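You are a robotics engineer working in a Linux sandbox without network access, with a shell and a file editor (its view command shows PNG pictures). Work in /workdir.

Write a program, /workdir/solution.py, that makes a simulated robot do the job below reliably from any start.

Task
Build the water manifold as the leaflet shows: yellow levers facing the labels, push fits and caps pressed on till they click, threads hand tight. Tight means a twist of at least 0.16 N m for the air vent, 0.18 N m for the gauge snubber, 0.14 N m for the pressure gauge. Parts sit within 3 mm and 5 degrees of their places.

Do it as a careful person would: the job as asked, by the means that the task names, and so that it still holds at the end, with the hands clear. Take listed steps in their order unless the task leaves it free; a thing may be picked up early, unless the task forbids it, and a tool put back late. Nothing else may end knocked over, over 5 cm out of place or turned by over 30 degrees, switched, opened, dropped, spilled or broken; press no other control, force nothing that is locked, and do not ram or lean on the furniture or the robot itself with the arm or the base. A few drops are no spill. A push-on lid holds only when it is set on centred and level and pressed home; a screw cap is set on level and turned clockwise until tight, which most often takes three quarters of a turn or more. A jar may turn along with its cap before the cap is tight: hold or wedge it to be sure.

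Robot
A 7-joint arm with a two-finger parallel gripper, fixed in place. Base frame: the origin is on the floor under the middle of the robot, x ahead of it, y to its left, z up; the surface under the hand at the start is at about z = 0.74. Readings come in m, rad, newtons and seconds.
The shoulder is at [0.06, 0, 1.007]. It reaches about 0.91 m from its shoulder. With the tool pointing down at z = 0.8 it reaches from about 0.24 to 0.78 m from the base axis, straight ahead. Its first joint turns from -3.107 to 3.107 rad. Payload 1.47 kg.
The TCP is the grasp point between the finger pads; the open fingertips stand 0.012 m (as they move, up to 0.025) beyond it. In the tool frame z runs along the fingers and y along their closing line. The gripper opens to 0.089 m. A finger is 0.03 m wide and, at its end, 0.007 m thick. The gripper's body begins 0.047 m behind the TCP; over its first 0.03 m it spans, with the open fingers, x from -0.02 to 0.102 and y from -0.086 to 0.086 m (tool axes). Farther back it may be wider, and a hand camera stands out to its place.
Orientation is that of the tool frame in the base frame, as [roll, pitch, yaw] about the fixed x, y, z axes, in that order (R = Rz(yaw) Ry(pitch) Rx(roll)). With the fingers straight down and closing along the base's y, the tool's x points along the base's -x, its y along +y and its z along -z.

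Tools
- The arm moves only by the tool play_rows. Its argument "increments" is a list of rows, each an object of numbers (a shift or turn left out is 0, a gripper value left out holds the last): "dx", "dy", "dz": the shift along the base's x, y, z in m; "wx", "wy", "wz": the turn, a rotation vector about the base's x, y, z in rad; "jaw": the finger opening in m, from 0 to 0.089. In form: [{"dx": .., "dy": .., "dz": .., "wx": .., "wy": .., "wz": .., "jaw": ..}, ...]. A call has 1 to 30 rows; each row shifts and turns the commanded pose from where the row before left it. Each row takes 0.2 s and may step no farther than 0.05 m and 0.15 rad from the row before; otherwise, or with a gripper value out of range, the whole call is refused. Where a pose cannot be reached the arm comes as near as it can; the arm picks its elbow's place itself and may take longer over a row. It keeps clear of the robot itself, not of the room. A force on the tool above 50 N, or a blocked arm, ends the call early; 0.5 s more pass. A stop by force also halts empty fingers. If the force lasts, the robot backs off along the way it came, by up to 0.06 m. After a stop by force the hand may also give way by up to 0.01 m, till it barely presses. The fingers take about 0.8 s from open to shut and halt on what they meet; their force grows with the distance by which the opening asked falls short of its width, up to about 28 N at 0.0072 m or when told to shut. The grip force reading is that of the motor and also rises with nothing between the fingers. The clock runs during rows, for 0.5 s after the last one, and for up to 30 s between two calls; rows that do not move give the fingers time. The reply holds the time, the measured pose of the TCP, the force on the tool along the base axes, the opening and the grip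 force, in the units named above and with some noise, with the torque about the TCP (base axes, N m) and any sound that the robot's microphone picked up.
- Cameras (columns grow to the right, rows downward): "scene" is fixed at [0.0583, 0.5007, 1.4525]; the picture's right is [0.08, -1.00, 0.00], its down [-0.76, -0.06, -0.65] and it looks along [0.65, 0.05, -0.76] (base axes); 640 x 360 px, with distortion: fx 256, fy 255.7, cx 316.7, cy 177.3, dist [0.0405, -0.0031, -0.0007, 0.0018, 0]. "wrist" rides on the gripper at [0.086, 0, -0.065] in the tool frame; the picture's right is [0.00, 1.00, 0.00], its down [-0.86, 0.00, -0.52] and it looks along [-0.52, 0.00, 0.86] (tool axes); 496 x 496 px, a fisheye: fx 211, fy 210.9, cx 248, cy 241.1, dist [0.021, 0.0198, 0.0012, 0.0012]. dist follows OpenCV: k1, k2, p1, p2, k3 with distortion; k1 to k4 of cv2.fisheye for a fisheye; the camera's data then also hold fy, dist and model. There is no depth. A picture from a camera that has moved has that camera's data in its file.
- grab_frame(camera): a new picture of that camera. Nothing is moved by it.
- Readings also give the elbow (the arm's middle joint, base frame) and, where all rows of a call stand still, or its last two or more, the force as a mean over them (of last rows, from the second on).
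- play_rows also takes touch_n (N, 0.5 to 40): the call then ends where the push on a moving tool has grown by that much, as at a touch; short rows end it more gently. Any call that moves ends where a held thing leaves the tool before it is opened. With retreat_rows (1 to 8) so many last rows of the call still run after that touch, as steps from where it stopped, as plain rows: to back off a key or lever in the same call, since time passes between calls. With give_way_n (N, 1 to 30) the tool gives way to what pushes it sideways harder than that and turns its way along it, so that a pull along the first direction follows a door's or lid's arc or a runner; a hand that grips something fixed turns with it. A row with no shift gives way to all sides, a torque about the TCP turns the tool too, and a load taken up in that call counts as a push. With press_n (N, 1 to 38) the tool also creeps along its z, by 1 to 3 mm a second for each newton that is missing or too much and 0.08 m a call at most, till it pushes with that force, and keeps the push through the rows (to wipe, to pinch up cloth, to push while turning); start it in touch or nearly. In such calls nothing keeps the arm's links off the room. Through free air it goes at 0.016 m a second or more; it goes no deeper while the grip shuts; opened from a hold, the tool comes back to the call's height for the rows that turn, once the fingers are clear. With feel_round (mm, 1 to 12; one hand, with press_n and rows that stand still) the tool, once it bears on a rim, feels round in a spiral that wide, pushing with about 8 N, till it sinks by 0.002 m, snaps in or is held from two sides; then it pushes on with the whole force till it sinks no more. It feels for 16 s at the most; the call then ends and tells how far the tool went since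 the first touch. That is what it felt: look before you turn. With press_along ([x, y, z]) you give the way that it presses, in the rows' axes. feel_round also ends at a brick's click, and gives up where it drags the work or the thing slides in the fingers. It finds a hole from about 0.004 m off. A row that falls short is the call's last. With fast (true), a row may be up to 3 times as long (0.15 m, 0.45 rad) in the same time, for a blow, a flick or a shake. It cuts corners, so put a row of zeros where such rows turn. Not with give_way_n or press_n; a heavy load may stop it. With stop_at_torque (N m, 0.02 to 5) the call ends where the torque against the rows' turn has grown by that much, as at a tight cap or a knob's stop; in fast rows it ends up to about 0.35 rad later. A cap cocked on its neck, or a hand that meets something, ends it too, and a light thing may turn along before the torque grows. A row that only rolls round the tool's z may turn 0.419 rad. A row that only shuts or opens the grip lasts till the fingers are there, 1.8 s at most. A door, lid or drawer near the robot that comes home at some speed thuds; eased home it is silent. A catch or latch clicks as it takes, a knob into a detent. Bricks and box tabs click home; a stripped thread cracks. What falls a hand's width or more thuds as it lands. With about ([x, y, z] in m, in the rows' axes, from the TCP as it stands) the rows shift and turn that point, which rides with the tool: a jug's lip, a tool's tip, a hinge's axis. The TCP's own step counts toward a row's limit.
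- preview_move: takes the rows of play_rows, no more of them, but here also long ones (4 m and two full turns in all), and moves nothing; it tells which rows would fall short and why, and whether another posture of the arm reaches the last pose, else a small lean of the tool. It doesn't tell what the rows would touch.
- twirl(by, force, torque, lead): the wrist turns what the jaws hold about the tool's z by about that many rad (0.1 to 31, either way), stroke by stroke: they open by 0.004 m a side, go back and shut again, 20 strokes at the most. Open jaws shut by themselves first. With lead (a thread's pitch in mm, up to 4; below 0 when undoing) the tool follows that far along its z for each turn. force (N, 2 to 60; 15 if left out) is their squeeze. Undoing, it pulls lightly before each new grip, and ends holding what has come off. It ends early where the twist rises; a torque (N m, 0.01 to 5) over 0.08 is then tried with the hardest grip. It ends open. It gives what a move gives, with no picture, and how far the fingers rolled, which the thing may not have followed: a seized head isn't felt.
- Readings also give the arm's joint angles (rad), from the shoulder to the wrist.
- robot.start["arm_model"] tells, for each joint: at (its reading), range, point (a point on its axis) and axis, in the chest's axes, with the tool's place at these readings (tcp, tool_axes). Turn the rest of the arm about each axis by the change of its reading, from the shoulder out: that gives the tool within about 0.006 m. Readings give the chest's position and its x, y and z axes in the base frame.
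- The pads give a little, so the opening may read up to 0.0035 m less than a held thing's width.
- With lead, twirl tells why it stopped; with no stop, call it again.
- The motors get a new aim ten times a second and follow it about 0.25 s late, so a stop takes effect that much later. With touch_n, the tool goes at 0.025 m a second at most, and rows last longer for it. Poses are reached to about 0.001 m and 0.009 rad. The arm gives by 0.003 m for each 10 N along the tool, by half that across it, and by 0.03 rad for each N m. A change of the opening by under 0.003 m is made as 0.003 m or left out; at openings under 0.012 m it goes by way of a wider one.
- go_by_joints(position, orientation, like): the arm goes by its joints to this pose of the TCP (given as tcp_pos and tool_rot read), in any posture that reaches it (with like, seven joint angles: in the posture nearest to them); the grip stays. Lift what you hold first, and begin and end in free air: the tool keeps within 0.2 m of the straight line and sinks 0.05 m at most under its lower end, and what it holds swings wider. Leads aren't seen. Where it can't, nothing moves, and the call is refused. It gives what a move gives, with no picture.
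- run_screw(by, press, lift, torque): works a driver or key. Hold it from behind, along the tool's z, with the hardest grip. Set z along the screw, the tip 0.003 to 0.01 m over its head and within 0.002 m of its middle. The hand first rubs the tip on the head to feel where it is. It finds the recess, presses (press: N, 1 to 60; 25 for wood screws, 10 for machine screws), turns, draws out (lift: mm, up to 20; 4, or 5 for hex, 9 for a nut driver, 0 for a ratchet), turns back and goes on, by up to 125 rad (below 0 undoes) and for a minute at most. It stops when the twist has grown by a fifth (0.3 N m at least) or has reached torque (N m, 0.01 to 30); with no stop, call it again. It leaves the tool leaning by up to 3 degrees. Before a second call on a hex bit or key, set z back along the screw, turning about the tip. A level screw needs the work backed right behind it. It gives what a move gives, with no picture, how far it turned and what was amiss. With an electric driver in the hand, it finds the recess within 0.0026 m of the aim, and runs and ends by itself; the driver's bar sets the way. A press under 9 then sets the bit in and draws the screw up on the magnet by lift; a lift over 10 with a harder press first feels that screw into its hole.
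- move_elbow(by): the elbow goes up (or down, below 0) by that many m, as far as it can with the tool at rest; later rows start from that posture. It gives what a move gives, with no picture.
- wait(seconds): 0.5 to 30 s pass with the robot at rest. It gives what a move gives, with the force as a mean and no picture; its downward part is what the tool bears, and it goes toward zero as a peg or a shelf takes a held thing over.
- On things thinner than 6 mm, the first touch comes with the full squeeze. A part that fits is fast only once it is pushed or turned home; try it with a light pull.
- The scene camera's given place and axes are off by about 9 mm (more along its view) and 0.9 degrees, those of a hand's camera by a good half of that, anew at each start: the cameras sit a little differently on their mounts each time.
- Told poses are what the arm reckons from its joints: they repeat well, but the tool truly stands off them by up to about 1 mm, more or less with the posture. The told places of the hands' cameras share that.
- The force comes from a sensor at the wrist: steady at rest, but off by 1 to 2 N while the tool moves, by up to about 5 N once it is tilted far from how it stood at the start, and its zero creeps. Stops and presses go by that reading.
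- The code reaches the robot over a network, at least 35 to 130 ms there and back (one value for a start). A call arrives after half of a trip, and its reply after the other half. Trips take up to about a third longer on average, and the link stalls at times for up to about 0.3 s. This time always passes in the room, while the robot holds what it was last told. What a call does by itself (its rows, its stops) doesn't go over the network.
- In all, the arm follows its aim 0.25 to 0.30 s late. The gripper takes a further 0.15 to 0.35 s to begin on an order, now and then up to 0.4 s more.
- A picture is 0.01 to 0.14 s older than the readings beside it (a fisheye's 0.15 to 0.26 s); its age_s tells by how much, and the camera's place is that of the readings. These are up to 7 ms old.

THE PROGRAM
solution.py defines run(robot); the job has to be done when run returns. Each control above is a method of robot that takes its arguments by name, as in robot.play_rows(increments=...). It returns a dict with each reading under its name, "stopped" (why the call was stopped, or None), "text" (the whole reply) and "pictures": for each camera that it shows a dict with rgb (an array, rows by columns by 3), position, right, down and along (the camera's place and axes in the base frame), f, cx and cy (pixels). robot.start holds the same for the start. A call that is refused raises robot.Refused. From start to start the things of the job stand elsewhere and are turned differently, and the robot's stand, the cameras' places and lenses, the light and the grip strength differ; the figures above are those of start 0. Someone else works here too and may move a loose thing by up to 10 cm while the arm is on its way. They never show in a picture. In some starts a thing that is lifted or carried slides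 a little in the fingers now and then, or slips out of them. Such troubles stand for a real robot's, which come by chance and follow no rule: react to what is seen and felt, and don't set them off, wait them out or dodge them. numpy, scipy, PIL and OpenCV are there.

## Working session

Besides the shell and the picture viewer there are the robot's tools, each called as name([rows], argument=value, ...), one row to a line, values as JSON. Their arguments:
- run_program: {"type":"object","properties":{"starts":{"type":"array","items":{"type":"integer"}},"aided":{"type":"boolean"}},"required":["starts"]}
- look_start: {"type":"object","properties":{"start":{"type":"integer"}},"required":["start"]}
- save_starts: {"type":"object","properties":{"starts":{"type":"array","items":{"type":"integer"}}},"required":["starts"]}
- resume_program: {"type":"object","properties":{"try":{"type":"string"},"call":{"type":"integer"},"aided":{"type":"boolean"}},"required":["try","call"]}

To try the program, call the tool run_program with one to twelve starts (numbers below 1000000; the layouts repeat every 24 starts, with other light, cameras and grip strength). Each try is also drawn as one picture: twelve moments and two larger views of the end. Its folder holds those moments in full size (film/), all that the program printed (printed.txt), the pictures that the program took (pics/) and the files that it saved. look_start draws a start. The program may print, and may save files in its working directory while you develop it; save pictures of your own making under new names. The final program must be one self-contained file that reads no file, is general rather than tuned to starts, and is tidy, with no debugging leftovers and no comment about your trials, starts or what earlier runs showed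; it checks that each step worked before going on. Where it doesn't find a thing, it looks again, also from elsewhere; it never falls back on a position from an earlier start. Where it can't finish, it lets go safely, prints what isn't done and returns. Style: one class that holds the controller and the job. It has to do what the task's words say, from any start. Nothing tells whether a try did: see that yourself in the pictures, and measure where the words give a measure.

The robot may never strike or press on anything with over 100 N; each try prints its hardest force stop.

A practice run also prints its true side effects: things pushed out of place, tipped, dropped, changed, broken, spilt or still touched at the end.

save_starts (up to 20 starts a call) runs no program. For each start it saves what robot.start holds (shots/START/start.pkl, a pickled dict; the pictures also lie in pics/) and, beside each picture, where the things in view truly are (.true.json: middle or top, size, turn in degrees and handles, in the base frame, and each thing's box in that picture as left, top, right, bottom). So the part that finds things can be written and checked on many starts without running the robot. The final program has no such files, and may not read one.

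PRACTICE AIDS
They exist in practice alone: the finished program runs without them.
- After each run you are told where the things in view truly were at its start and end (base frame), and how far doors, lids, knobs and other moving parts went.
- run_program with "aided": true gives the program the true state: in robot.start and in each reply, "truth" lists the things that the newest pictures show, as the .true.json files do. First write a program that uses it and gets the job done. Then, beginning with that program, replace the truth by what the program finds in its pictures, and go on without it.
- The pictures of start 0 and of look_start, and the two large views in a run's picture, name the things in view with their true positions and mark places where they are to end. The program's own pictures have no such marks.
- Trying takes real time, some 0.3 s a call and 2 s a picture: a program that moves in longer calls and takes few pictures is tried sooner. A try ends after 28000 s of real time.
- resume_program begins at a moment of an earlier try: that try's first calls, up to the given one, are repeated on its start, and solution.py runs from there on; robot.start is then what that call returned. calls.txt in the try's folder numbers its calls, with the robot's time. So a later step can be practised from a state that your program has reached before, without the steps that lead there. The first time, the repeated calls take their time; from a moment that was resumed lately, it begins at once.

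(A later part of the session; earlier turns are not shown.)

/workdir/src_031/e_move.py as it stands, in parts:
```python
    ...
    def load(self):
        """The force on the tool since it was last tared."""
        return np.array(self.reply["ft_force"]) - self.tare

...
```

run_program(starts=[12,13,14,15,16,17], aided=false)

```text
start 12: the program ran to its end; ended at 1660 s after 920 calls; force stops 0; side effects: none; picture: runs/031_start12/film.png
truly, at the start (base frame, m): label bar middle [0.612, -0.211, 0.747], turned -91.0 degrees; push-fit valve middle [0.633, 0.012, 0.77], turned 124.0 degrees; red riser middle [0.56, 0.123, 0.799], turned -90.0 degrees; test cap middle [0.626, 0.172, 0.75], turned 67.0 degrees; push-fit valve middle [0.537, -0.09, 0.77], turned 180.0 degrees; red riser middle [0.56, 0.027, 0.799], turned -90.0 degrees; test cap middle [0.428, 0.039, 0.75], turned -133.0 degrees; push-fit valve middle [0.476, 0.175, 0.77], turned -178.0 degrees; blue riser middle [0.56, 0.171, 0.799], turned -90.0 degrees; test cap middle [0.541, -0.151, 0.75], turned 12.0 degrees; push-fit valve middle [0.448, -0.032, 0.77], turned -95.0 degrees; blue riser middle [0.56, -0.021, 0.799], turned -90.0 degrees; test cap middle [0.54, -0.202, 0.75], turned 15.0 degrees; push-fit valve middle [0.432, -0.124, 0.77], turned 180.0 degrees; blue riser middle [0.56, 0.075, 0.799], turned -90.0 degrees; test cap middle [0.432, -0.291, 0.75], turned 119.0 degrees
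truly, at the end (base frame, m): label bar middle [0.704, -0.075, 0.865], turned -90.0 degrees; push-fit valve middle [0.7, -0.175, 0.828], turned -91.0 degrees; red riser middle [0.705, 0.025, 0.889], turned -165.0 degrees; test cap middle [0.705, -0.075, 0.935], turned 67.0 degrees; push-fit valve middle [0.701, -0.025, 0.828], turned -91.0 degrees; red riser middle [0.706, -0.025, 0.889], turned -150.0 degrees; test cap middle [0.706, -0.024, 0.935], turned -126.0 degrees; push-fit valve middle [0.7, -0.075, 0.828], turned -90.0 degrees; blue riser middle [0.705, -0.174, 0.889], turned -97.0 degrees; test cap middle [0.706, -0.124, 0.935], turned 50.0 degrees; push-fit valve middle [0.7, -0.125, 0.828], turned -91.0 degrees; blue riser middle [0.706, -0.125, 0.889], turned -75.0 degrees; test cap middle [0.705, -0.174, 0.935], turned 53.0 degrees; push-fit valve middle [0.7, 0.025, 0.828], turned -90.0 degrees; blue riser middle [0.705, -0.075, 0.889], turned -83.0 degrees; test cap middle [0.705, 0.025, 0.935], turned 157.0 degrees
Trouble with the label bar: the hand met something on its way to the label bar.
The manifold is built.

start 13: the program ran to its end; ended at 1544 s after 862 calls; force stops 0; side effects: none; picture: runs/031_start13/film.png
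truly, at the start (base frame, m): label bar middle [0.615, -0.165, 0.747], turned -90.0 degrees; push-fit valve middle [0.441, 0.114, 0.77], turned 133.0 degrees; red riser middle [0.543, 0.164, 0.799], turned -84.0 degrees; test cap middle [0.43, -0.099, 0.75], turned 57.0 degrees; push-fit valve middle [0.625, 0.116, 0.77], turned 65.0 degrees; red riser middle [0.553, 0.068, 0.799], turned -84.0 degrees; test cap middle [0.438, -0.196, 0.75], turned -49.0 degrees; push-fit valve middle [0.481, -0.038, 0.77], turned -168.0 degrees; blue riser middle [0.538, 0.212, 0.799], turned -84.0 degrees; test cap middle [0.706, -0.287, 0.75], turned 57.0 degrees; push-fit valve middle [0.489, -0.149, 0.77], turned 87.0 degrees; blue riser middle [0.558, 0.021, 0.799], turned -84.0 degrees; test cap middle [0.549, -0.05, 0.75], turned 63.0 degrees; push-fit valve middle [0.561, -0.134, 0.77], turned -136.0 degrees; blue riser middle [0.548, 0.116, 0.799], turned -84.0 degrees; test cap middle [0.456, -0.289, 0.75], turned -152.0 degrees
truly, at the end (base frame, m): label bar middle [0.704, -0.025, 0.865], turned -90.0 degrees; push-fit valve middle [0.7, -0.025, 0.828], turned -90.0 degrees; red riser middle [0.706, 0.075, 0.889], turned -152.0 degrees; test cap middle [0.704, -0.075, 0.935], turned 84.0 degrees; push-fit valve middle [0.7, -0.075, 0.828], turned -90.0 degrees; red riser middle [0.705, 0.025, 0.889], turned -144.0 degrees; test cap middle [0.705, -0.025, 0.935], turned -4.0 degrees; push-fit valve middle [0.7, 0.025, 0.828], turned -89.0 degrees; blue riser middle [0.705, -0.025, 0.889], turned -91.0 degrees; test cap middle [0.706, -0.125, 0.935], turned 64.0 degrees; push-fit valve middle [0.7, -0.125, 0.828], turned -91.0 degrees; blue riser middle [0.706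, -0.125, 0.889], turned -69.0 degrees; test cap middle [0.705, 0.024, 0.935], turned 88.0 degrees; push-fit valve middle [0.7, 0.075, 0.828], turned -90.0 degrees; blue riser middle [0.704, -0.075, 0.889], turned -84.0 degrees; test cap middle [0.706, 0.075, 0.935], turned -106.0 degrees
Trouble with the test cap: the fingers didn't get the test cap.
The manifold is built.

start 14: the program ran to its end; ended at 1531 s after 845 calls; force stops 0; side effects: none; picture: runs/031_start14/film.png
truly, at the start (base frame, m): label bar middle [0.585, 0.383, 0.747], turned -47.0 degrees; push-fit valve middle [0.403, 0.707, 0.77], turned -64.0 degrees; red riser middle [0.309, 0.554, 0.799], turned -45.0 degrees; test cap middle [0.489, 0.208, 0.75], turned 97.0 degrees; push-fit valve middle [0.39, 0.563, 0.77], turned -64.0 degrees; red riser middle [0.377, 0.486, 0.799], turned -45.0 degrees; test cap middle [0.431, 0.515, 0.75], turned 102.0 degrees; push-fit valve middle [0.27, 0.472, 0.77], turned 35.0 degrees; blue riser middle [0.275, 0.588, 0.799], turned -45.0 degrees; test cap middle [0.522, 0.309, 0.75], turned 96.0 degrees; push-fit valve middle [0.346, 0.311, 0.77], turned -129.0 degrees; blue riser middle [0.411, 0.452, 0.799], turned -45.0 degrees; test cap middle [0.635, 0.219, 0.75], turned 101.0 degrees; push-fit valve middle [0.311, 0.411, 0.77], turned 103.0 degrees; blue riser middle [0.343, 0.52, 0.799], turned -45.0 degrees; test cap middle [0.516, 0.156, 0.75], turned 19.0 degrees
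truly, at the end (base frame, m): label bar middle [0.551, 0.516, 0.865], turned -45.0 degrees; push-fit valve middle [0.619, 0.442, 0.828], turned -45.0 degrees; red riser middle [0.481, 0.587, 0.889], turned -112.0 degrees; test cap middle [0.516, 0.552, 0.935], turned 136.0 degrees; push-fit valve middle [0.583, 0.478, 0.828], turned -46.0 degrees; red riser middle [0.516, 0.552, 0.889], turned -105.0 degrees; test cap middle [0.623, 0.445, 0.935], turned 109.0 degrees; push-fit valve middle [0.477, 0.584, 0.828], turned -44.0 degrees; blue riser middle [0.623, 0.446, 0.889], turned -52.0 degrees; test cap middle [0.552, 0.516, 0.935], turned 127.0 degrees; push-fit valve middle [0.513, 0.548, 0.828], turned -45.0 degrees; blue riser middle [0.552, 0.516, 0.889], turned -37.0 degrees; test cap middle [0.481, 0.587, 0.935], turned 131.0 degrees; push-fit valve middle [0.548, 0.513, 0.828], turned -44.0 degrees; blue riser middle [0.587, 0.481, 0.889], turned -44.0 degrees; test cap middle [0.588, 0.481, 0.935], turned 56.0 degrees
Trouble with the label bar: the label bar isn't where it was.
The manifold is built.

start 15: the program ran to its end; ended at 1499 s after 842 calls; force stops 0; side effects: none; picture: runs/031_start15/film.png
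truly, at the start (base frame, m): label bar middle [0.542, 0.314, 0.747], turned -46.0 degrees; push-fit valve middle [0.181, 0.414, 0.77], turned 25.0 degrees; red riser middle [0.274, 0.518, 0.799], turned -45.0 degrees; test cap middle [0.274, 0.425, 0.75], turned 63.0 degrees; push-fit valve middle [0.337, 0.588, 0.77], turned -117.0 degrees; red riser middle [0.342, 0.45, 0.799], turned -45.0 degrees; test cap middle [0.698, 0.286, 0.75], turned -178.0 degrees; push-fit valve middle [0.437, 0.45, 0.77], turned 10.0 degrees; blue riser middle [0.24, 0.552, 0.799], turned -45.0 degrees; test cap middle [0.353, 0.318, 0.75], turned -72.0 degrees; push-fit valve middle [0.467, 0.301, 0.77], turned -172.0 degrees; blue riser middle [0.375, 0.416, 0.799], turned -45.0 degrees; test cap middle [0.509, 0.088, 0.75], turned -6.0 degrees; push-fit valve middle [0.377, 0.247, 0.77], turned 155.0 degrees; blue riser middle [0.308, 0.484, 0.799], turned -45.0 degrees; test cap middle [0.55, 0.141, 0.75], turned -169.0 degrees
truly, at the end (base frame, m): label bar middle [0.514, 0.481, 0.865], turned -45.0 degrees; push-fit valve middle [0.442, 0.548, 0.828], turned -44.0 degrees; red riser middle [0.445, 0.551, 0.889], turned -113.0 degrees; test cap middle [0.481, 0.516, 0.935], turned 63.0 degrees; push-fit valve middle [0.478, 0.513, 0.828], turned -44.0 degrees; red riser middle [0.481, 0.516, 0.889], turned -105.0 degrees; test cap middle [0.587, 0.41, 0.935], turned -155.0 degrees; push-fit valve middle [0.584, 0.407, 0.828], turned -45.0 degrees; blue riser middle [0.587, 0.41, 0.889], turned -60.0 degrees; test cap middle [0.445, 0.551, 0.935], turned -64.0 degrees; push-fit valve middle [0.513, 0.477, 0.828], turned -45.0 degrees; blue riser middle [0.516, 0.48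, 0.889], turned -38.0 degrees; test cap middle [0.516, 0.48, 0.935], turned 47.0 degrees; push-fit valve middle [0.548, 0.442, 0.828], turned -44.0 degrees; blue riser middle [0.552, 0.445, 0.889], turned -45.0 degrees; test cap middle [0.552, 0.445, 0.935], turned -132.0 degrees
Trouble with the label bar: the label bar isn't where it was.
The manifold is built.

start 16: the program ran to its end; ended at 2746 s after 1308 calls; force stops 0; side effects: mf valve1 on the floor; picture: runs/031_start16/film.png
truly, at the start (base frame, m): label bar middle [0.587, 0.283, 0.747], turned -45.0 degrees; push-fit valve middle [0.476, 0.406, 0.77], turned -151.0 degrees; red riser middle [0.309, 0.483, 0.799], turned -45.0 degrees; test cap middle [0.535, 0.256, 0.75], turned -38.0 degrees; push-fit valve middle [0.207, 0.429, 0.77], turned 173.0 degrees; red riser middle [0.377, 0.415, 0.799], turned -45.0 degrees; test cap middle [0.342, 0.526, 0.75], turned 41.0 degrees; push-fit valve middle [0.498, 0.564, 0.77], turned -81.0 degrees; blue riser middle [0.275, 0.517, 0.799], turned -45.0 degrees; test cap middle [0.452, 0.19, 0.75], turned -93.0 degrees; push-fit valve middle [0.259, 0.389, 0.77], turned 54.0 degrees; blue riser middle [0.411, 0.381, 0.799], turned -45.0 degrees; test cap middle [0.428, 0.291, 0.75], turned -28.0 degrees; push-fit valve middle [0.361, 0.338, 0.77], turned 170.0 degrees; blue riser middle [0.343, 0.449, 0.799], turned -45.0 degrees; test cap middle [0.518, 0.101, 0.75], turned -61.0 degrees
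truly, at the end (base frame, m): label bar middle [0.587, 0.283, 0.747], turned -45.0 degrees; push-fit valve middle [0.583, 0.407, 0.828], turned -46.0 degrees; red riser middle [0.309, 0.483, 0.799], turned -45.0 degrees; test cap middle [0.535, 0.256, 0.75], turned -38.0 degrees; push-fit valve middle [-0.217, 0.258, 0.012], turned -148.0 degrees; red riser middle [0.377, 0.415, 0.799], turned -45.0 degrees; test cap middle [0.342, 0.526, 0.75], turned 41.0 degrees; push-fit valve middle [0.477, 0.513, 0.828], turned -44.0 degrees; blue riser middle [0.275, 0.517, 0.799], turned -45.0 degrees; test cap middle [0.452, 0.19, 0.75], turned -93.0 degrees; push-fit valve middle [0.513, 0.478, 0.828], turned -44.0 degrees; blue riser middle [0.411, 0.381, 0.799], turned -45.0 degrees; test cap middle [0.428, 0.291, 0.75], turned -28.0 degrees; push-fit valve middle [0.548, 0.442, 0.828], turned -47.0 degrees; blue riser middle [0.343, 0.449, 0.799], turned -45.0 degrees; test cap middle [0.518, 0.101, 0.75], turned -61.0 degrees
Trouble with the valve: the valve isn't between the fingers.
Trouble with the valve: the valve isn't between the fingers.
Trouble with the valve: there is no valve within grasp.
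Trouble with the valve: there is no valve within grasp.
Trouble with the valve: there is no valve within grasp.
Stopped: the valve couldn't be fitted. Not done: valve, red riser, red riser, blue riser, blue riser, blue riser, label bar, test cap, test cap, test cap, test cap, test cap.

start 17: the program ran to its end; ended at 1638 s after 852 calls; force stops 0; side effects: none; picture: runs/031_start17/film.png
truly, at the start (base frame, m): label bar middle [0.45, 0.306, 0.747], turned -42.0 degrees; push-fit valve middle [0.256, 0.484, 0.77], turned 119.0 degrees; red riser middle [0.164, 0.489, 0.799], turned -46.0 degrees; test cap middle [0.393, 0.063, 0.75], turned -51.0 degrees; push-fit valve middle [0.367, 0.72, 0.77], turned 154.0 degrees; red riser middle [0.231, 0.42, 0.799], turned -46.0 degrees; test cap middle [0.249, 0.252, 0.75], turned 1.0 degrees; push-fit valve middle [0.154, 0.287, 0.77], turned -53.0 degrees; blue riser middle [0.131, 0.523, 0.799], turned -46.0 degrees; test cap middle [0.383, 0.119, 0.75], turned -90.0 degrees; push-fit valve middle [0.141, 0.374, 0.77], turned 25.0 degrees; blue riser middle [0.264, 0.385, 0.799], turned -46.0 degrees; test cap middle [0.207, 0.335, 0.75], turned 161.0 degrees; push-fit valve middle [0.317, 0.176, 0.77], turned 115.0 degrees; blue riser middle [0.197, 0.454, 0.799], turned -46.0 degrees; test cap middle [0.455, 0.199, 0.75], turned -27.0 degrees
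truly, at the end (base frame, m): label bar middle [0.41, 0.445, 0.865], turned -45.0 degrees; push-fit valve middle [0.407, 0.442, 0.828], turned -45.0 degrees; red riser middle [0.339, 0.516, 0.889], turned -99.0 degrees; test cap middle [0.446, 0.41, 0.935], turned 17.0 degrees; push-fit valve middle [0.478, 0.372, 0.828], turned -44.0 degrees; red riser middle [0.375, 0.481, 0.889], turned -96.0 degrees; test cap middle [0.482, 0.375, 0.935], turned -28.0 degrees; push-fit valve middle [0.371, 0.478, 0.828], turned -45.0 degrees; blue riser middle [0.41, 0.446, 0.889], turned -68.0 degrees; test cap middle [0.41, 0.446, 0.935], turned -38.0 degrees; push-fit valve middle [0.336, 0.513, 0.828], turned -44.0 degrees; blue riser middle [0.482, 0.375, 0.889], turned -46.0 degrees; test cap middle [0.34, 0.516, 0.935], turned 154.0 degrees; push-fit valve middle [0.442, 0.407, 0.828], turned -46.0 degrees; blue riser middle [0.446, 0.41, 0.889], turned -61.0 degrees; test cap middle [0.375, 0.481, 0.935], turned 3.0 degrees
Trouble with the pressure gauge: the pressure gauge isn't where it was.
The manifold is built.
```

```bash
cd /workdir; md5sum solution.py; ls runs | tail -20; cat runs/031_start16/printed.txt | tail -30; wc -l runs/031_start16/calls.txt; ls runs/031_start16 runs/031_start16/pics | head -100
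```

```text
afdee38ee447fe0c23383dc310bea85d  solution.py
029_start170
029_start171
029_start172
029_start173
029_start174
029_start175
029_start176
029_start177
029_start178
029_start179
030_start192
030_start196
030_start198
030_start203
031_start12
031_start13
031_start14
031_start15
031_start16
031_start17
Trouble with the valve: the valve isn't between the fingers.
Trouble with the valve: the valve isn't between the fingers.
Trouble with the valve: there is no valve within grasp.
Trouble with the valve: there is no valve within grasp.
Trouble with the valve: there is no valve within grasp.
Stopped: the valve couldn't be fitted. Not done: valve, red riser, red riser, blue riser, blue riser, blue riser, label bar, test cap, test cap, test cap, test cap, test cap.
1308 runs/031_start16/calls.txt
runs/031_start16:
calls.txt
film
film.png
pics
printed.txt
solution.py

runs/031_start16/pics:
000_scene.json
000_scene.png
000_wrist.json
000_wrist.png
004_wrist.json
004_wrist.png
008_wrist.json
008_wrist.png
012_wrist.json
012_wrist.png
015_wrist.json
015_wrist.png
019_wrist.json
019_wrist.png
022_wrist.json
022_wrist.png
026_wrist.json
026_wrist.png
029_wrist.json
029_wrist.png
033_wrist.json
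033_wrist.png
039_wrist.json
039_wrist.png
043_wrist.json
043_wrist.png
046_wrist.json
046_wrist.png
050_wrist.json
050_wrist.png
054_wrist.json
054_wrist.png
057_wrist.json
057_wrist.png
061_wrist.json
061_wrist.png
065_wrist.json
065_wrist.png
069_wrist.json
069_wrist.png
089_wrist.json
089_wrist.png
1002_wrist.json
1002_wrist.png
1005_wrist.json
1005_wrist.png
1008_wrist.json
1008_wrist.png
1011_wrist.json
1011_wrist.png
1014_wrist.json
1014_wrist.png
1017_wrist.json
1017_wrist.png
1020_wrist.json
1020_wrist.png
1024_wrist.json
1024_wrist.png
1027_wrist.json
1027_wrist.png
1030_wrist.json
1030_wrist.png
1033_wrist.json
1033_wrist.png
1036_wrist.json
1036_wrist.png
1039_wrist.json
1039_wrist.png
1042_wrist.json
1042_wrist.png
1045_wrist.json
1045_wrist.png
1048_wrist.json
1048_wrist.png
1051_wrist.json
1051_wrist.png
1054_wrist.json
1054_wrist.png
1057_wrist.json
1057_wrist.png
1060_wrist.json
1060_wrist.png
1063_wrist.json
1063_wrist.png
1066_wrist.json
1066_wrist.png
1069_wrist.json
1069_wrist.png
1073_wrist.json
1073_wrist.png
1076_wrist.json
```

View /workdir/runs/031_start16/film.png

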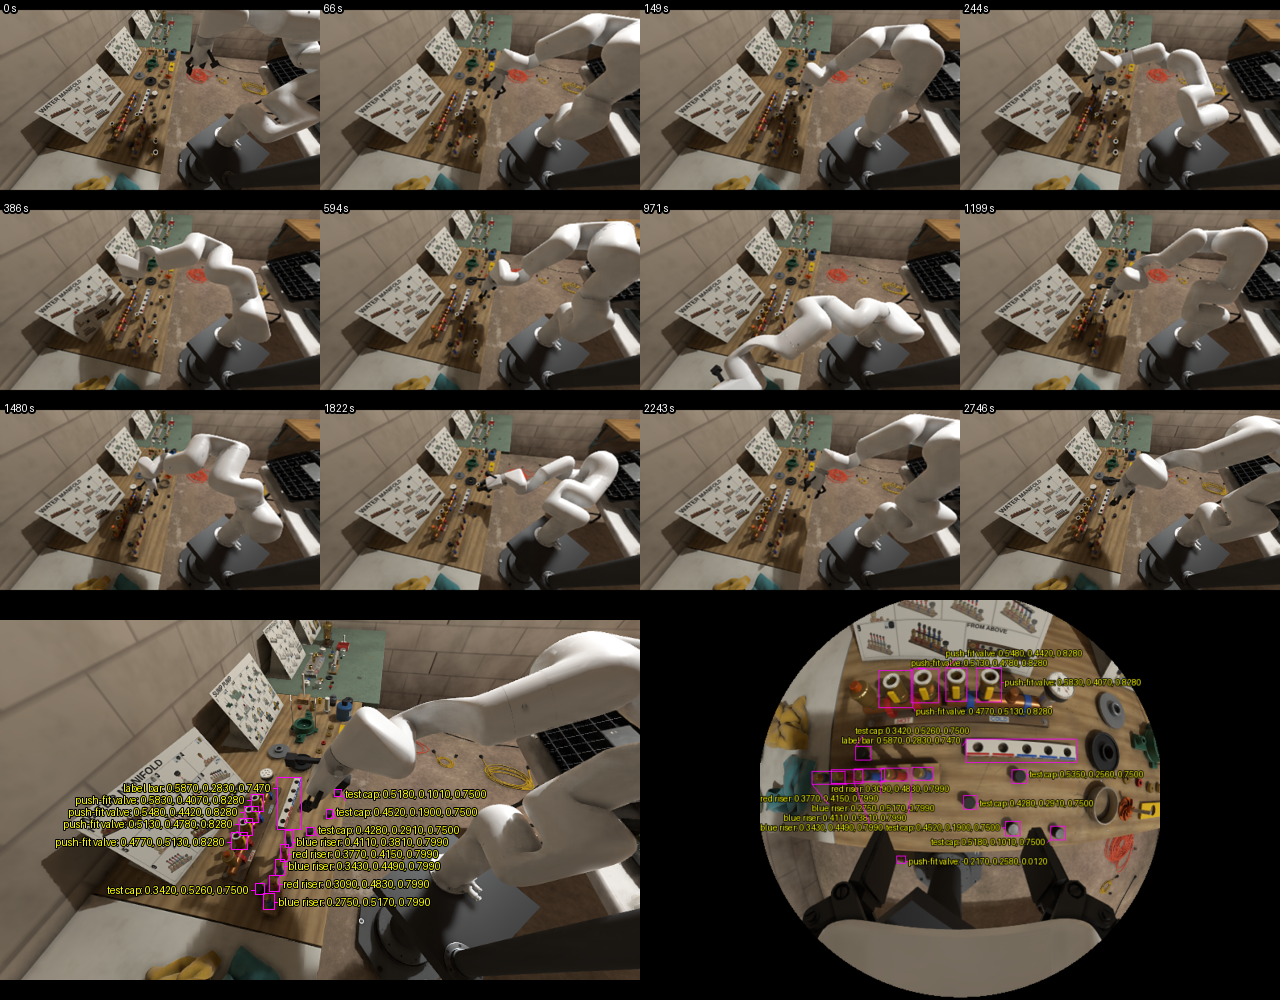

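```bash
cd /workdir; head -c 1500 runs/031_start16/calls.txt; echo; grep -n -i -E "thud|left|slip|fall" runs/031_start16/calls.txt | cut -c1-250 | head -20; wc -l src/*
```

```text
1 13.1 s play_rows
2 14.3 s wait
3 14.4 s grab_frame
4 23.2 s play_rows
5 24.4 s wait
6 24.5 s grab_frame
7 27.6 s play_rows
8 28.7 s wait
9 28.8 s grab_frame
10 31.9 s play_rows
11 33.0 s wait
12 33.1 s grab_frame
13 36.4 s play_rows
14 37.5 s wait
15 37.7 s grab_frame
16 40.1 s play_rows
17 41.3 s wait
18 41.4 s grab_frame
19 44.3 s play_rows
20 45.4 s wait
21 45.5 s grab_frame
22 48.0 s play_rows
23 49.1 s wait
24 49.2 s grab_frame
25 51.9 s play_rows
26 53.1 s wait
27 53.2 s grab_frame
28 55.8 s play_rows
29 59.5 s go_by_joints
30 61.9 s play_rows
31 63.0 s wait
32 63.1 s grab_frame
33 66.4 s play_rows
34 67.5 s wait
35 67.7 s grab_frame
36 70.0 s play_rows
37 71.1 s wait
38 71.2 s grab_frame
39 75.5 s play_rows
40 76.6 s wait
41 76.7 s grab_frame
42 79.6 s play_rows
43 80.7 s wait
44 80.8 s grab_frame
45 84.1 s play_rows
46 85.2 s wait
47 85.4 s grab_frame
48 87.8 s play_rows
49 89.0 s wait
50 89.1 s grab_frame
51 92.0 s play_rows
52 93.1 s wait
53 93.2 s grab_frame
54 126.2 s play_rows
55 127.4 s wait
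56 127.5 s grab_frame
57 129.2 s play_rows
58 130.1 s play_rows
59 132.3 s play_rows
60 133.5 s play_rows
61 134.8 s play_rows
62 140.2 s play_rows
63 141.3 s wait
64 142.1 s play_rows
65 145.2 s play_rows
66 146.0 s play_rows
67 147.2 s play_rows
68 148.1 s play_rows
69 149.4 s play_rows
70 151.8 s play_rows
71 154.8 s play_rows
72 155.9 s wait
73 156.0 s grab_frame
74 158.0 s play_rows
75 158.8 s play_rows
76 159.7 s play_rows
77 160.5 s play_rows
78 161.3 s play_rows
79
   194 src/a_head.py
   101 src/b_geom.py
   183 src/c_shapes.py
    84 src/c_tool.py
    21 src/d_class.py
   225 src/e_move.py
   196 src/f_see.py
   170 src/g_parts.py
   150 src/g_stray.py
   167 src/h_plan.py
   147 src/h_stray.py
   384 src/i_job.py
  2022 total
```

```bash
cd /workdir; cat src/i_job.py
```

```text
    # ---- Handling parts ----

    def in_hand(self):
        """The held part, placed by the tool's measured pose."""
        tcp, rot = self.measured()
        part = self.held.part
        part.pos, part.rot = tcp + rot @ self.held.offset, rot @ self.held.twist
        return part

    def hold(self, part, grip):
        """Note how a part sits between the closed fingers."""
        tcp, rot = self.measured()
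        offset, twist = (part.pos - tcp) @ rot, rot.T @ part.rot
        offset[1] = -(twist @ grip.centre)[1]
        self.held = Record(part=part, grip=grip, offset=offset, twist=twist)

    def tool_for(self, pos, rot):
        """The tool's pose that gives the held part a pose."""
        tool = rot @ self.held.twist.T
        return pos - tool @ self.held.offset, tool

    def hover(self, pos, rot):
        self.approach(np.r_[pos[:2], max(pos[2] + 0.05, self.clear_height(pos, rot, WIDE))], rot, WIDE)

    def unmoved(self, part, views, slack):
        """Whether some views show a part where it is thought to be."""
        twin = Record(**vars(part))
        if self.locate(twin, views, 6 * MM) < SURE:
            return False
        self.face(twin, views)
        return (np.linalg.norm(twin.pos - part.pos) < slack
                and abs(wrap(heading_of(twin.rot) - heading_of(part.rot))) < (8 if part.name == "valve" else 1.5) * DEG)

    def descend(self, part, pos, rot, gap):
        """From above a part, go down to a pose at it with the fingers at a gap."""
        above = np.r_[pos[:2], min(self.pos[2], self.clear_height(pos, rot, gap) - 0.01)]
        self.play(self.line(above, rot) + [gap], gap)
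        self.settle(pos)
        if self.shift((pos[2] - self.measured()[0][2]) * UP, touch_n=5) and self.measured()[0][2] > pos[2] + 3 * MM:
            raise Trouble(f"the hand met something on its way to the {part.name}")

    def grasp(self, part, grip, pos, rot):
        """Go down to a pose and close the fingers on a part."""
        self.descend(part, pos, rot, grip.width + SLACK)
        self.play([0.0])
        if not grip.least - 3.5 * MM < self.reply["finger_gap"] < grip.width + 3.5 * MM:
            raise Trouble(f"the fingers didn't get the {part.name}")
        self.hold(part, grip)

    def push(self, way):
        """Push a part along the bench with the closed fingers."""
        self.hover(way.tcp, way.tool)
        self.descend(way.part, way.tcp, way.tool, 0.0)
        self.shift(way.shift, touch_n=6)
        self.shift(-4 * MM * unit(way.shift))
        self.shift(0.08 * UP)

    def pick(self, way):
        """Make sure that a part is still there, in doubt from several sides, and take it."""
        part = way.part
        self.hover(way.tcp, way.tool)
        if not way.grip.pinch and not self.unmoved(part, [self.look()], 2.5 * MM):
            if not self.unmoved(part, self.look_round(part.pos + KINDS[part.name].height * UP), 1.5 * MM):
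                raise Trouble(f"the {part.name} isn't where it was")
            self.hover(way.tcp, way.tool)
        self.grasp(part, way.grip, way.tcp, way.tool)
        self.loose = [other for other in self.loose if other is not part]
        self.held.origin = Record(**vars(part))
        self.play(self.line(self.pos + 0.028 * UP, step=0.01))

    def lower(self, height):
        """Lower the held part till it touches or its foot is at a height; return how far above that it is."""
        self.shift((height - self.in_hand().pos[2]) * UP, touch_n=4)
        return self.in_hand().pos[2] - height

    def bring(self, pos, rot, height):
        """Carry the held part to some height above a place, lower it gently and line it up just above that place."""
        self.approach(*self.tool_for(pos + height * UP, rot))
        self.note(self.robot.wait(seconds=0.5))
        self.tare = np.array(self.reply["ft_force"])
        self.play(self.line(*self.tool_for(pos + height * UP, rot)))
        if self.lower(pos[2] + 4 * MM) > 2 * MM:
            self.shift(4 * MM * UP)
        self.settle(pos, self.held.offset)

    def put_down(self, spot):
        """Set the held part on the bench or in its rack; one that was pinched has to be looked for afterwards."""
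        foot, pinched = KINDS[self.held.part.name].foot, self.held.grip.pinch
        if foot and not pinched:
            self.enter(np.r_[spot.pos[:2], self.origin[2] + RACK_TOP], spot.rot, RACK_TOP - foot)
        else:
            self.bring(spot.pos, spot.rot, 0.066)
        if self.lower(spot.pos[2] - 10 * MM) > 25 * MM:
            self.clutter = np.vstack([self.clutter, [*middle_of(self.in_hand())[:2], 0.02, lowest(self.in_hand())]])
            raise Trouble("the spot isn't free")
        self.ease()
        part = self.in_hand()
        self.let_go()
        if pinched:
            self.play(self.line(self.pos + 0.08 * UP, step=0.015))
        else:
            part.pos[2], part.rot = spot.pos[2], turn(heading_of(part.rot))
            self.loose.append(part)

    # ---- Fitting ----

    def press(self, depth, force=PUSH):
        """Push straight down in steps, till a click, the force, or depth is passed; then ease off."""
        start = self.measured()[0]
        for _ in range(25):
            load, moved = self.load(), self.measured()[0] - start
            if self.clicked or load[2] > force or moved[2] < -depth:
                break
            aside = np.clip(0.3 * MM * load[:2] - 0.3 * moved[:2], -2 * MM, 2 * MM)
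            self.shift(np.r_[aside, -MM * np.clip((force + 3 - load[2]) / 3, 1.5, 4)])
        self.ease()

    def enter(self, mouth, rot, depth):
        """Start the held part into or onto a mouth; where it lands on the rim, lift it and try close by."""
        self.bring(mouth, rot, 0.03)
        self.clicked, level, heights = False, self.measured()[0][2], {}
        for _ in PROBES:
            rim, best = max([mouth[2], *heights.values()]), min(heights, key=heights.get, default=None)
            probe = best if heights and heights[best] < rim - BITE else PROBES[len(heights)]
            if heights:
                self.shift((level - self.measured()[0][2]) * UP)
                self.settle(mouth + turn(hand_heading(self.rot)) @ [*probe, 0], self.held.offset)
            left = self.lower(mouth[2] - depth)
            if left > depth - BITE - MM:
                self.press(left, 7)
            heights[probe] = self.in_hand().pos[2]
            if self.clicked or heights[probe] < rim - BITE:
                return
            level = max(level, self.measured()[0][2] + 3 * MM)
        raise Trouble(f"the {self.held.part.name} doesn't go on")

    def press_from_above(self, seat, rise):
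        """Push a part home with the fingertips on its top; it stands rise above its home."""
        top = self.seated(seat).pos + (KINDS[seat.name].height + rise) * UP
        gap = {"valve": 14 * MM, "label bar": 22 * MM}.get(seat.name, 0.0)
        posts = self.obstacles(self.fitted[-1])
        posts = posts[np.linalg.norm(posts[:, :2] - top[:2], axis=1) > 0.01]
        for lean, heading in itertools.product(np.array([25, 38, 12]) * DEG, np.array([90, 75, 105, 60, 120]) * DEG):
            rot = hand(self.yaw + heading, lean)
            pos = top - rot @ [-14 * MM, 0, fingertip(gap)]
            if self.has_room(pos, rot, gap, posts):
                break
        else:
            raise Trouble(f"the top of the {seat.name} is out of reach")
        self.travel(pos + 0.012 * UP, rot, gap)
        self.settle(pos)
        self.tare, self.clicked = np.array(self.reply["ft_force"]), False
        touched = self.shift(-(0.018 + rise) * UP, touch_n=5)
        self.press(self.measured()[0][2] - pos[2] + rise + 8 * MM)
        self.shift(0.02 * UP)
        if not touched:
            raise Trouble(f"the {seat.name} can't be felt on its seat")

    def screw_on(self, seat, stroke):
        """Turn the held part clockwise, stroke by stroke, till it is hand tight."""
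        def swing(start, end):
            angles = np.linspace(start, end, int(abs(end - start) / 0.13) + 2)[1:]
            sinks = THREAD_LEAD * (done + np.maximum(angles, start)) / (2 * np.pi)
            return [(centre + turn(-angle) @ (pos - centre) - sink * UP, turn(-angle) @ rot)
                    for angle, sink in zip(angles, sinks)]

        centre, held, (pos, rot) = self.in_hand().pos, self.held, self.measured()
        idle, done, angle, patience, hard_steps = self.reply["wrist_torque"][2], 0.0, 0.0, 0, 0
        while done + angle < MOST_TURNS * 2 * np.pi:
            if angle > stroke - 2 * DEG:
                self.held = None
                self.play([held.grip.width + SLACK, *swing(angle, 0.0), 0.0])
                self.held, done, angle = held, done + angle, 0.0
            if patience:
                self.play(swing(angle, angle + TWIST_STEP))
                angle, patience = angle + TWIST_STEP, patience - 1
            else:
                patience = 12 * self.play(swing(angle, stroke), stop_at_torque=0.2)
                angle = wrap(hand_heading(rot) - hand_heading(self.rot))
            twist = self.reply["wrist_torque"][2] - idle
            hard_steps += twist > seat.twist + SPARE_TWIST / 2
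            if twist > seat.twist + SPARE_TWIST or hard_steps > 16:
                self.ease()
                return done + angle
            if twist > 0.16:
                patience = 8
        raise Trouble(f"the {seat.name} doesn't get tight")

    def take_hold(self, seat, part):
        """Grip a part that sits on its seat so that it can be turned there; return the way to do so."""
        others = self.obstacles(self.fitted[self.seats.index(seat)])
        way = self.plan(part, part if seat.twist else self.seated(seat), others, sweep=seat.twist > 0)
        if not way:
            raise Trouble(f"the {seat.name} is out of reach")
        rot = turn(heading_of(way.rot) - heading_of(part.rot)) @ way.tool if seat.twist else way.tool
        pos = tcp_at(part, way.grip, rot)
        self.hover(pos, rot)
        self.tare = np.array(self.reply["ft_force"])
        self.grasp(part, way.grip, pos, rot)
        return way

    def slide_on(self, way):
        """Lower the bar along the risers till the palm is just above them."""
        self.play(self.line(*self.tool_for(way.pos + 0.011 * UP, way.low_rot), step=0.005), touch_n=6)
        self.ease()

    def square_lever(self, seat):
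        """See to it that the lever of the valve on a seat faces the labels."""
        for tolerance in np.arange(2, 5, 0.5) * DEG:
            valve, home = self.see_seat(seat), self.seated(seat)
            if abs(wrap(heading_of(valve.rot) - self.yaw)) < tolerance:
                return
            valve.pos = home.pos
            self.take_hold(seat, valve)
            self.play(self.line(*self.tool_for(self.in_hand().pos, home.rot)))
            self.let_go()
        raise Trouble("a lever doesn't stay facing the labels")

    def see_seat(self, seat):
        """Look at a seat from the front, and lay its part's outline on what is there."""
        part = self.seated(seat)
        view = self.look_from(seat.along, -0.10, seat.home + KINDS[seat.name].height + 0.12, 0)
        for span in (12 * MM, 3 * MM):
            part.sureness = self.adjust(part, [view], [span * UP, 2 * MM * part.rot[:, 0]])
        if part.name == "label bar":
            part.sureness = self.label_likeness(part, view) ** 2
        else:
            part.sureness *= self.likeness(part, [view])
        if part.name == "valve":
            for span in (20 * DEG, 3 * DEG):
                self.adjust(part, [view], turns=[span * UP], lever=True)
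        return part

    def inspect(self, seat):
        part = self.see_seat(seat)
        if part.sureness < SURE_ON_SEAT:
            raise Trouble(f"the {seat.name} isn't to be seen on its seat")
        return part

    def install(self, seat, way):
        """Put the held part on its seat, and fasten it as far as the grip can."""
        self.enter(self.on_bench([seat.along, 0, seat.entry]), way.rot, min(seat.entry - seat.home, 0.022))
        if seat.twist:
            self.screw_on(seat, way.stroke)
        elif seat.name == "label bar":
            self.slide_on(way)
        else:
            self.press(self.in_hand().pos[2] - way.pos[2] + 9 * MM)
        self.fast = self.clicked or seat.twist > 0
        self.let_go()
        self.fitted.append(self.seated(seat, 0.01))

    def finish(self, seat):
        """Check the part that was last put on, and do what it still lacks."""
        part = self.inspect(seat)
        rise = max(0.0, part.pos[2] - self.seated(seat).pos[2])
        if seat.twist and not self.fast:
            self.screw_on(seat, self.take_hold(seat, part).stroke)
            self.let_go()
        elif not self.fast and (seat.name != "label bar" or rise > 2 * MM):
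            self.press_from_above(seat, rise)
            if not self.clicked and self.inspect(seat).pos[2] > self.seated(seat).pos[2] + 2.5 * MM:
                raise Trouble(f"the {seat.name} doesn't go home")
        self.fast = True
        self.fitted[-1] = self.seated(seat)
        if seat.name == "valve" or "riser" in seat.name:
            self.square_lever(next(other for other in SEATS if (other.name, other.along) == ("valve", seat.along)))

    # ---- The job ----

    def surveys(self, *views):
        """Views of the whole bench; then, if more are wanted, these and as many from other places."""
        for aside, turned in ((0.0, 0), (0.04, -35)):
            views = [*views, *(self.look_from(x + aside, y + aside, z, heading + turned * np.sign(heading or 1), lean)
                               for x, y, z, heading, lean in SURVEY[::-1 if turned else 1])]
            yield views
            if not any(map(self.missing, KINDS)):
                return

    def take_stock(self):
        """Find the manifold, the parts and whatever else stands on the bench."""
        for views in self.surveys(self.find_manifold()):
            if not self.chart:
                if not self.calibrate(views) or self.fit_manifold(views) < SURE:
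                    continue
                self.map_bench(views)
            self.loose = []
            self.loose = self.find_parts(views, self.layers_of(views))
        if not self.chart:
            raise Trouble("the manifold's stubs aren't to be seen")
        self.chart.parts = [Record(**vars(part)) for part in self.loose]
        self.fixtures = np.vstack([self.manifold_posts(), self.rack_posts()])
        self.map_clutter()

    def look_again(self):
        """See which parts still stand where they stood, and search for the others."""
        for number, views in enumerate(self.surveys()):
            kept = [number > 0 or self.stands(part) and self.unmoved(part, self.nearest(views, part), 1.5 * MM)
                    for part in self.loose]
            guesses = [part for part, keep in zip(self.loose, kept) if not keep]
            self.loose, layers = list(itertools.compress(self.loose, kept)), self.layers_of(views)
            found = self.find_parts(views, layers)
            self.loose += [part for part in found if part.name not in SKINS]
            self.find_strays(views, [part for part in guesses + found if part.name in SKINS], layers)
        rack = self.rack_posts()
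        if len(rack) and max(gap_between(post[None], self.fixtures) for post in rack) > 0:
            self.fixtures = np.vstack([self.manifold_posts(), rack])

    def get_clear(self):
        """Stand down what is in the hand, or leave it where it is stuck, and lift the hand."""
        self.ease()
        if self.held and not self.shift(0.03 * UP, touch_n=12):
            back = self.held.grip.pinch or KINDS[self.held.part.name].foot
            self.put_down(self.held.origin if back else self.plan_down())
        else:
            self.ease()
            self.let_go()
        self.shift(0.08 * UP, touch_n=15)

    def recover(self, step):
        """Get clear after a mishap; unless the step's part is on its seat, look at the bench anew."""
        self.fast &= len(self.fitted) > step
        self.get_clear()
        self.fitted[step:] = [self.seated(self.seats[step], 0.02)]
        try:
            self.inspect(self.seats[step])
        except Trouble:
            self.fitted.pop()
            self.look_again()

    def fetch(self, step):
        """Take a step's part, standing parts up or moving them aside first if need be; return the way to fit it."""
        for _ in range(MOST_MOVES):
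            way = self.next_move(step)
            try:
                (self.pick if way.grip else self.push)(way)
            except Trouble:
                self.failed.append(way)
                raise
            if way.grip:
                if np.linalg.norm((way.pos - self.seated(self.seats[step]).pos)[:2]) < 3 * MM:
                    return way
                self.put_down(way)
            if not way.grip or way.grip.pinch:
                self.look_again()
        raise Trouble("it can't be got at")

    def fit(self, step):
        for attempt in range(ATTEMPTS):
            try:
                if attempt:
                    self.recover(step)
                if len(self.fitted) == step:
                    way = self.fetch(step)
                    self.install(self.seats[step], way)
                return self.finish(self.seats[step])
            except (Trouble, self.robot.Refused) as trouble:
                print(f"Trouble with the {self.seats[step].name}: {trouble}.")
                if self.dead_ends == MOST_DEAD_ENDS:
                    break
        raise Trouble(f"the {self.seats[step].name} couldn't be fitted")

    def withdraw(self):
        """End with the hand empty, open and high above the bench."""
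        for _ in range(3):
            with contextlib.suppress(Trouble, self.robot.Refused):
                self.get_clear()
                return self.look_from(0, -0.16, 0.34, 0)

    def run(self):
        step = 0
        try:
            self.take_stock()
            for step in range(len(SEATS)):
                self.fit(step)
            print("The manifold is built.")
        except (Trouble, self.robot.Refused) as trouble:
            print(f"Stopped: {trouble}. Not done: {', '.join(seat.name for seat in self.seats[step:])}.")
        self.withdraw()


def run(robot):
    Fitter(robot).run()
```

```bash
cd /workdir; awk '$2>700 && $2<1500' runs/031_start16/calls.txt | awk '{printf "%s:%s:%s ", $1,int($2),substr($4,1,4)} END {print ""}' | cut -c1-9000
```

```text
336:707:play 337:710:go_b 338:713:play 339:714:wait 340:714:grab 341:717:play 342:718:wait 343:718:grab 344:721:play 345:722:wait 346:722:grab 347:726:play 348:727:wait 349:727:grab 350:734:play 351:736:play 352:737:play 353:739:play 354:740:play 355:741:play 356:748:play 357:750:wait 358:750:play 359:752:play 360:753:play 361:754:play 362:755:play 363:756:play 364:757:play 365:757:play 366:758:play 367:759:play 368:760:play 369:761:play 370:762:play 371:763:play 372:763:play 373:764:play 374:765:play 375:767:play 376:770:play 377:771:wait 378:771:grab 379:774:play 380:777:go_b 381:780:play 382:781:wait 383:781:grab 384:789:play 385:791:wait 386:791:grab 387:796:play 388:798:wait 389:798:grab 390:801:play 391:802:wait 392:802:grab 393:805:play 394:806:wait 395:806:grab 396:809:play 397:810:wait 398:810:grab 399:817:play 400:819:play 401:820:play 402:821:play 403:823:play 404:824:play 405:829:play 406:830:wait 407:831:play 408:832:play 409:833:play 410:837:play 411:842:play 412:846:go_b 413:851:play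 414:852:wait 415:852:grab 416:857:play 417:858:wait 418:858:grab 419:862:play 420:863:wait 421:863:grab 422:867:play 423:868:wait 424:868:grab 425:872:play 426:874:wait 427:874:grab 428:877:play 429:878:wait 430:878:grab 431:882:play 432:883:wait 433:883:grab 434:886:play 435:887:wait 436:887:grab 437:890:play 438:891:wait 439:892:grab 440:895:play 441:898:go_b 442:901:play 443:902:wait 444:902:grab 445:907:play 446:908:wait 447:908:grab 448:911:play 449:912:wait 450:912:grab 451:917:play 452:918:wait 453:918:grab 454:922:play 455:923:wait 456:923:grab 457:927:play 458:928:wait 459:929:grab 460:932:play 461:933:wait 462:933:grab 463:936:play 464:937:wait 465:938:grab 466:970:play 467:971:wait 468:972:grab 469:975:play 470:976:wait 471:976:grab 472:980:play 473:981:wait 474:981:grab 475:984:play 476:985:wait 477:985:grab 478:990:play 479:991:wait 480:991:grab 481:999:play 482:999:play 483:1000:play 484:1001:wait 485:1001:grab 486:1004:play 487:1006:wait 488:1006:grab 489:1009:play 490:1010:wait 491:1010:grab 492:1015:play 493:1016:wait 494:1016:grab 495:1019:play 496:1020:wait 497:1021:grab 498:1024:play 499:1025:wait 500:1025:grab 501:1028:play 502:1029:wait 503:1029:grab 504:1033:play 505:1034:wait 506:1034:grab 507:1037:play 508:1038:wait 509:1038:grab 510:1041:play 511:1043:wait 512:1043:grab 513:1047:play 514:1048:wait 515:1048:grab 516:1051:play 517:1052:wait 518:1052:grab 519:1056:play 520:1057:wait 521:1057:grab 522:1060:play 523:1061:wait 524:1061:grab 525:1064:play 526:1065:wait 527:1065:grab 528:1069:play 529:1070:wait 530:1070:grab 531:1073:play 532:1074:wait 533:1074:grab 534:1077:play 535:1078:wait 536:1078:grab 537:1081:play 538:1082:wait 539:1082:grab 540:1117:play 541:1118:wait 542:1118:grab 543:1121:play 544:1122:wait 545:1123:grab 546:1126:play 547:1128:go_b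 548:1132:play 549:1133:wait 550:1133:grab 551:1137:play 552:1138:wait 553:1139:grab 554:1149:play 555:1151:wait 556:1151:grab 557:1155:play 558:1156:wait 559:1156:grab 560:1159:play 561:1160:wait 562:1160:grab 563:1163:play 564:1164:wait 565:1164:grab 566:1168:play 567:1169:wait 568:1169:grab 569:1175:play 570:1176:play 571:1177:play 572:1178:play 573:1180:play 574:1181:play 575:1183:play 576:1186:play 577:1188:wait 578:1189:play 579:1189:play 580:1191:play 581:1194:play 582:1199:play 583:1200:wait 584:1200:grab 585:1203:play 586:1206:go_b 587:1211:play 588:1212:wait 589:1212:grab 590:1216:play 591:1217:wait 592:1217:grab 593:1221:play 594:1222:wait 595:1222:grab 596:1226:play 597:1227:wait 598:1227:grab 599:1230:play 600:1231:wait 601:1231:grab 602:1235:play 603:1236:wait 604:1236:grab 605:1239:play 606:1240:wait 607:1240:grab 608:1243:play 609:1245:wait 610:1245:grab 611:1249:play 612:1250:wait 613:1250:grab 614:1254:play 615:1255:wait 616:1255:grab 617:1260:play 618:1262:go_b 619:1266:play 620:1267:wait 621:1267:grab 622:1272:play 623:1273:wait 624:1273:grab 625:1277:play 626:1278:wait 627:1278:grab 628:1282:play 629:1283:wait 630:1283:grab 631:1286:play 632:1287:wait 633:1288:grab 634:1291:play 635:1292:wait 636:1292:grab 637:1324:play 638:1326:wait 639:1326:grab 640:1329:play 641:1330:wait 642:1330:grab 643:1334:play 644:1335:wait 645:1335:grab 646:1339:play 647:1340:wait 648:1340:grab 649:1352:play 650:1354:go_b 651:1358:play 652:1359:wait 653:1359:grab 654:1363:play 655:1364:wait 656:1364:grab 657:1367:play 658:1368:wait 659:1368:grab 660:1371:play 661:1372:wait 662:1372:grab 663:1376:play 664:1377:wait 665:1377:grab 666:1381:play 667:1382:wait 668:1382:grab 669:1385:play 670:1386:wait 671:1386:grab 672:1390:play 673:1391:wait 674:1391:grab 675:1394:play 676:1396:wait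 677:1396:grab 678:1399:play 679:1400:wait 680:1400:grab 681:1403:play 682:1404:wait 683:1405:grab 684:1408:play 685:1409:wait 686:1409:grab 687:1412:play 688:1414:wait 689:1414:grab 690:1417:play 691:1418:wait 692:1418:grab 693:1420:play 694:1422:wait 695:1422:grab 696:1424:play 697:1425:wait 698:1426:grab 699:1462:play 700:1464:play 701:1467:play 702:1468:play 703:1469:play 704:1478:play 705:1479:play 706:1480:wait 707:1481:play 708:1484:play 709:1485:play 710:1486:play 711:1488:play 712:1489:play 713:1491:play 714:1493:play 715:1497:play 716:1498:wait 717:1499:grab 
```

```bash
cd /workdir; cat > sheet.py <<'E'
import sys,cv2,numpy as np,glob,os
run=sys.argv[1]; lo,hi=int(sys.argv[2]),int(sys.argv[3]); cols=int(sys.argv[4]) if len(sys.argv)>4 else 4
fs=sorted([f for f in glob.glob(f'runs/{run}/pics/*_wrist.png') if lo<=int(os.path.basename(f).split('_')[0])<=hi],key=lambda f:int(os.path.basename(f).split('_')[0]))
ims=[]
for f in fs:
    im=cv2.imread(f); cv2.putText(im,os.path.basename(f).split('_')[0],(5,25),0,0.8,(0,255,255),2); ims.append(im)
while len(ims)%cols: ims.append(np.zeros_like(ims[0]))
cv2.imwrite('sheet.png',np.vstack([np.hstack(ims[i:i+cols]) for i in range(0,len(ims),cols)]))
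print([os.path.basename(f).split('_')[0] for f in fs])
E
ls runs/031_start16/pics | grep png | sed 's/_wrist.png//' | sort -n | tr '\n' ' ' | cut -c1-1500; grep -c grab runs/031_start16/calls.txt; python3 - <<'E'
import json,glob,os
fs=sorted(glob.glob('/workdir/runs/031_start16/pics/*_wrist.json'),key=lambda f:int(os.path.basename(f).split('_')[0]))
print(len(fs)); print(json.load(open(fs[5])))
E
```

```text
000 000_scene.png 004 008 012 015 019 022 026 029 033 039 043 046 050 054 057 061 065 069 089 135 139 178 181 281 285 302 306 331 334 345 348 371 374 378 383 386 389 392 422 428 431 434 437 440 443 461 464 468 471 474 477 480 483 486 491 495 498 501 504 507 510 513 517 520 523 526 529 534 537 540 543 546 550 553 556 559 562 565 568 571 574 577 580 583 587 590 593 596 601 605 608 611 614 617 620 637 642 645 648 651 654 657 660 663 666 669 675 678 681 684 687 690 693 696 700 703 708 711 714 717 720 723 726 729 732 735 739 742 745 748 751 754 774 777 780 783 786 789 794 797 800 803 806 810 813 816 819 822 825 828 831 834 837 841 844 847 850 853 856 859 862 865 868 871 874 877 880 883 886 889 892 896 899 902 905 908 911 914 917 920 942 945 948 951 954 957 960 963 966 969 974 977 981 984 987 990 993 996 999 1002 1005 1008 1011 1014 1017 1020 1024 1027 1030 1033 1036 1039 1042 1045 1048 1051 1054 1057 1060 1063 1066 1069 1073 1076 1079 1101 1104 1112 1115 1118 1121 1124 1127 1130 1133 1136 1139 1143 1146 1149 1152 1155 1158 1161 1164 1167 1170 1173 1176 1181 1184 1187 1190 1193 1196 1200 1203 1206 1209 1212 1215 1218 1221 1224 1227 1230 1233 1236 1243 1246 1249 1253 1256 1259 1262 1265 1268 1273 1276 1279 1282 1285 1288 1291 1294 1297 1300 1303 1306 1309 1312 1315 1319 1322 1325 1328 1331 1334 1337 1340 1343 1346 1349 1352 1355 1358 1361 1366 1369 1376 
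310
311
{'position': [0.6345, 0.4021, 0.991], 'right': [0.2584, -0.9661, -0.0021], 'down': [-0.9588, -0.2562, -0.1226], 'along': [0.1179, 0.0337, -0.9925], 'f': 211.0, 'cx': 248.0, 'cy': 241.1, 'fy': 210.9, 'dist': [0.021, 0.0198, 0.0012, 0.0012], 'model': 'fisheye', 'age_s': 0.185}
```

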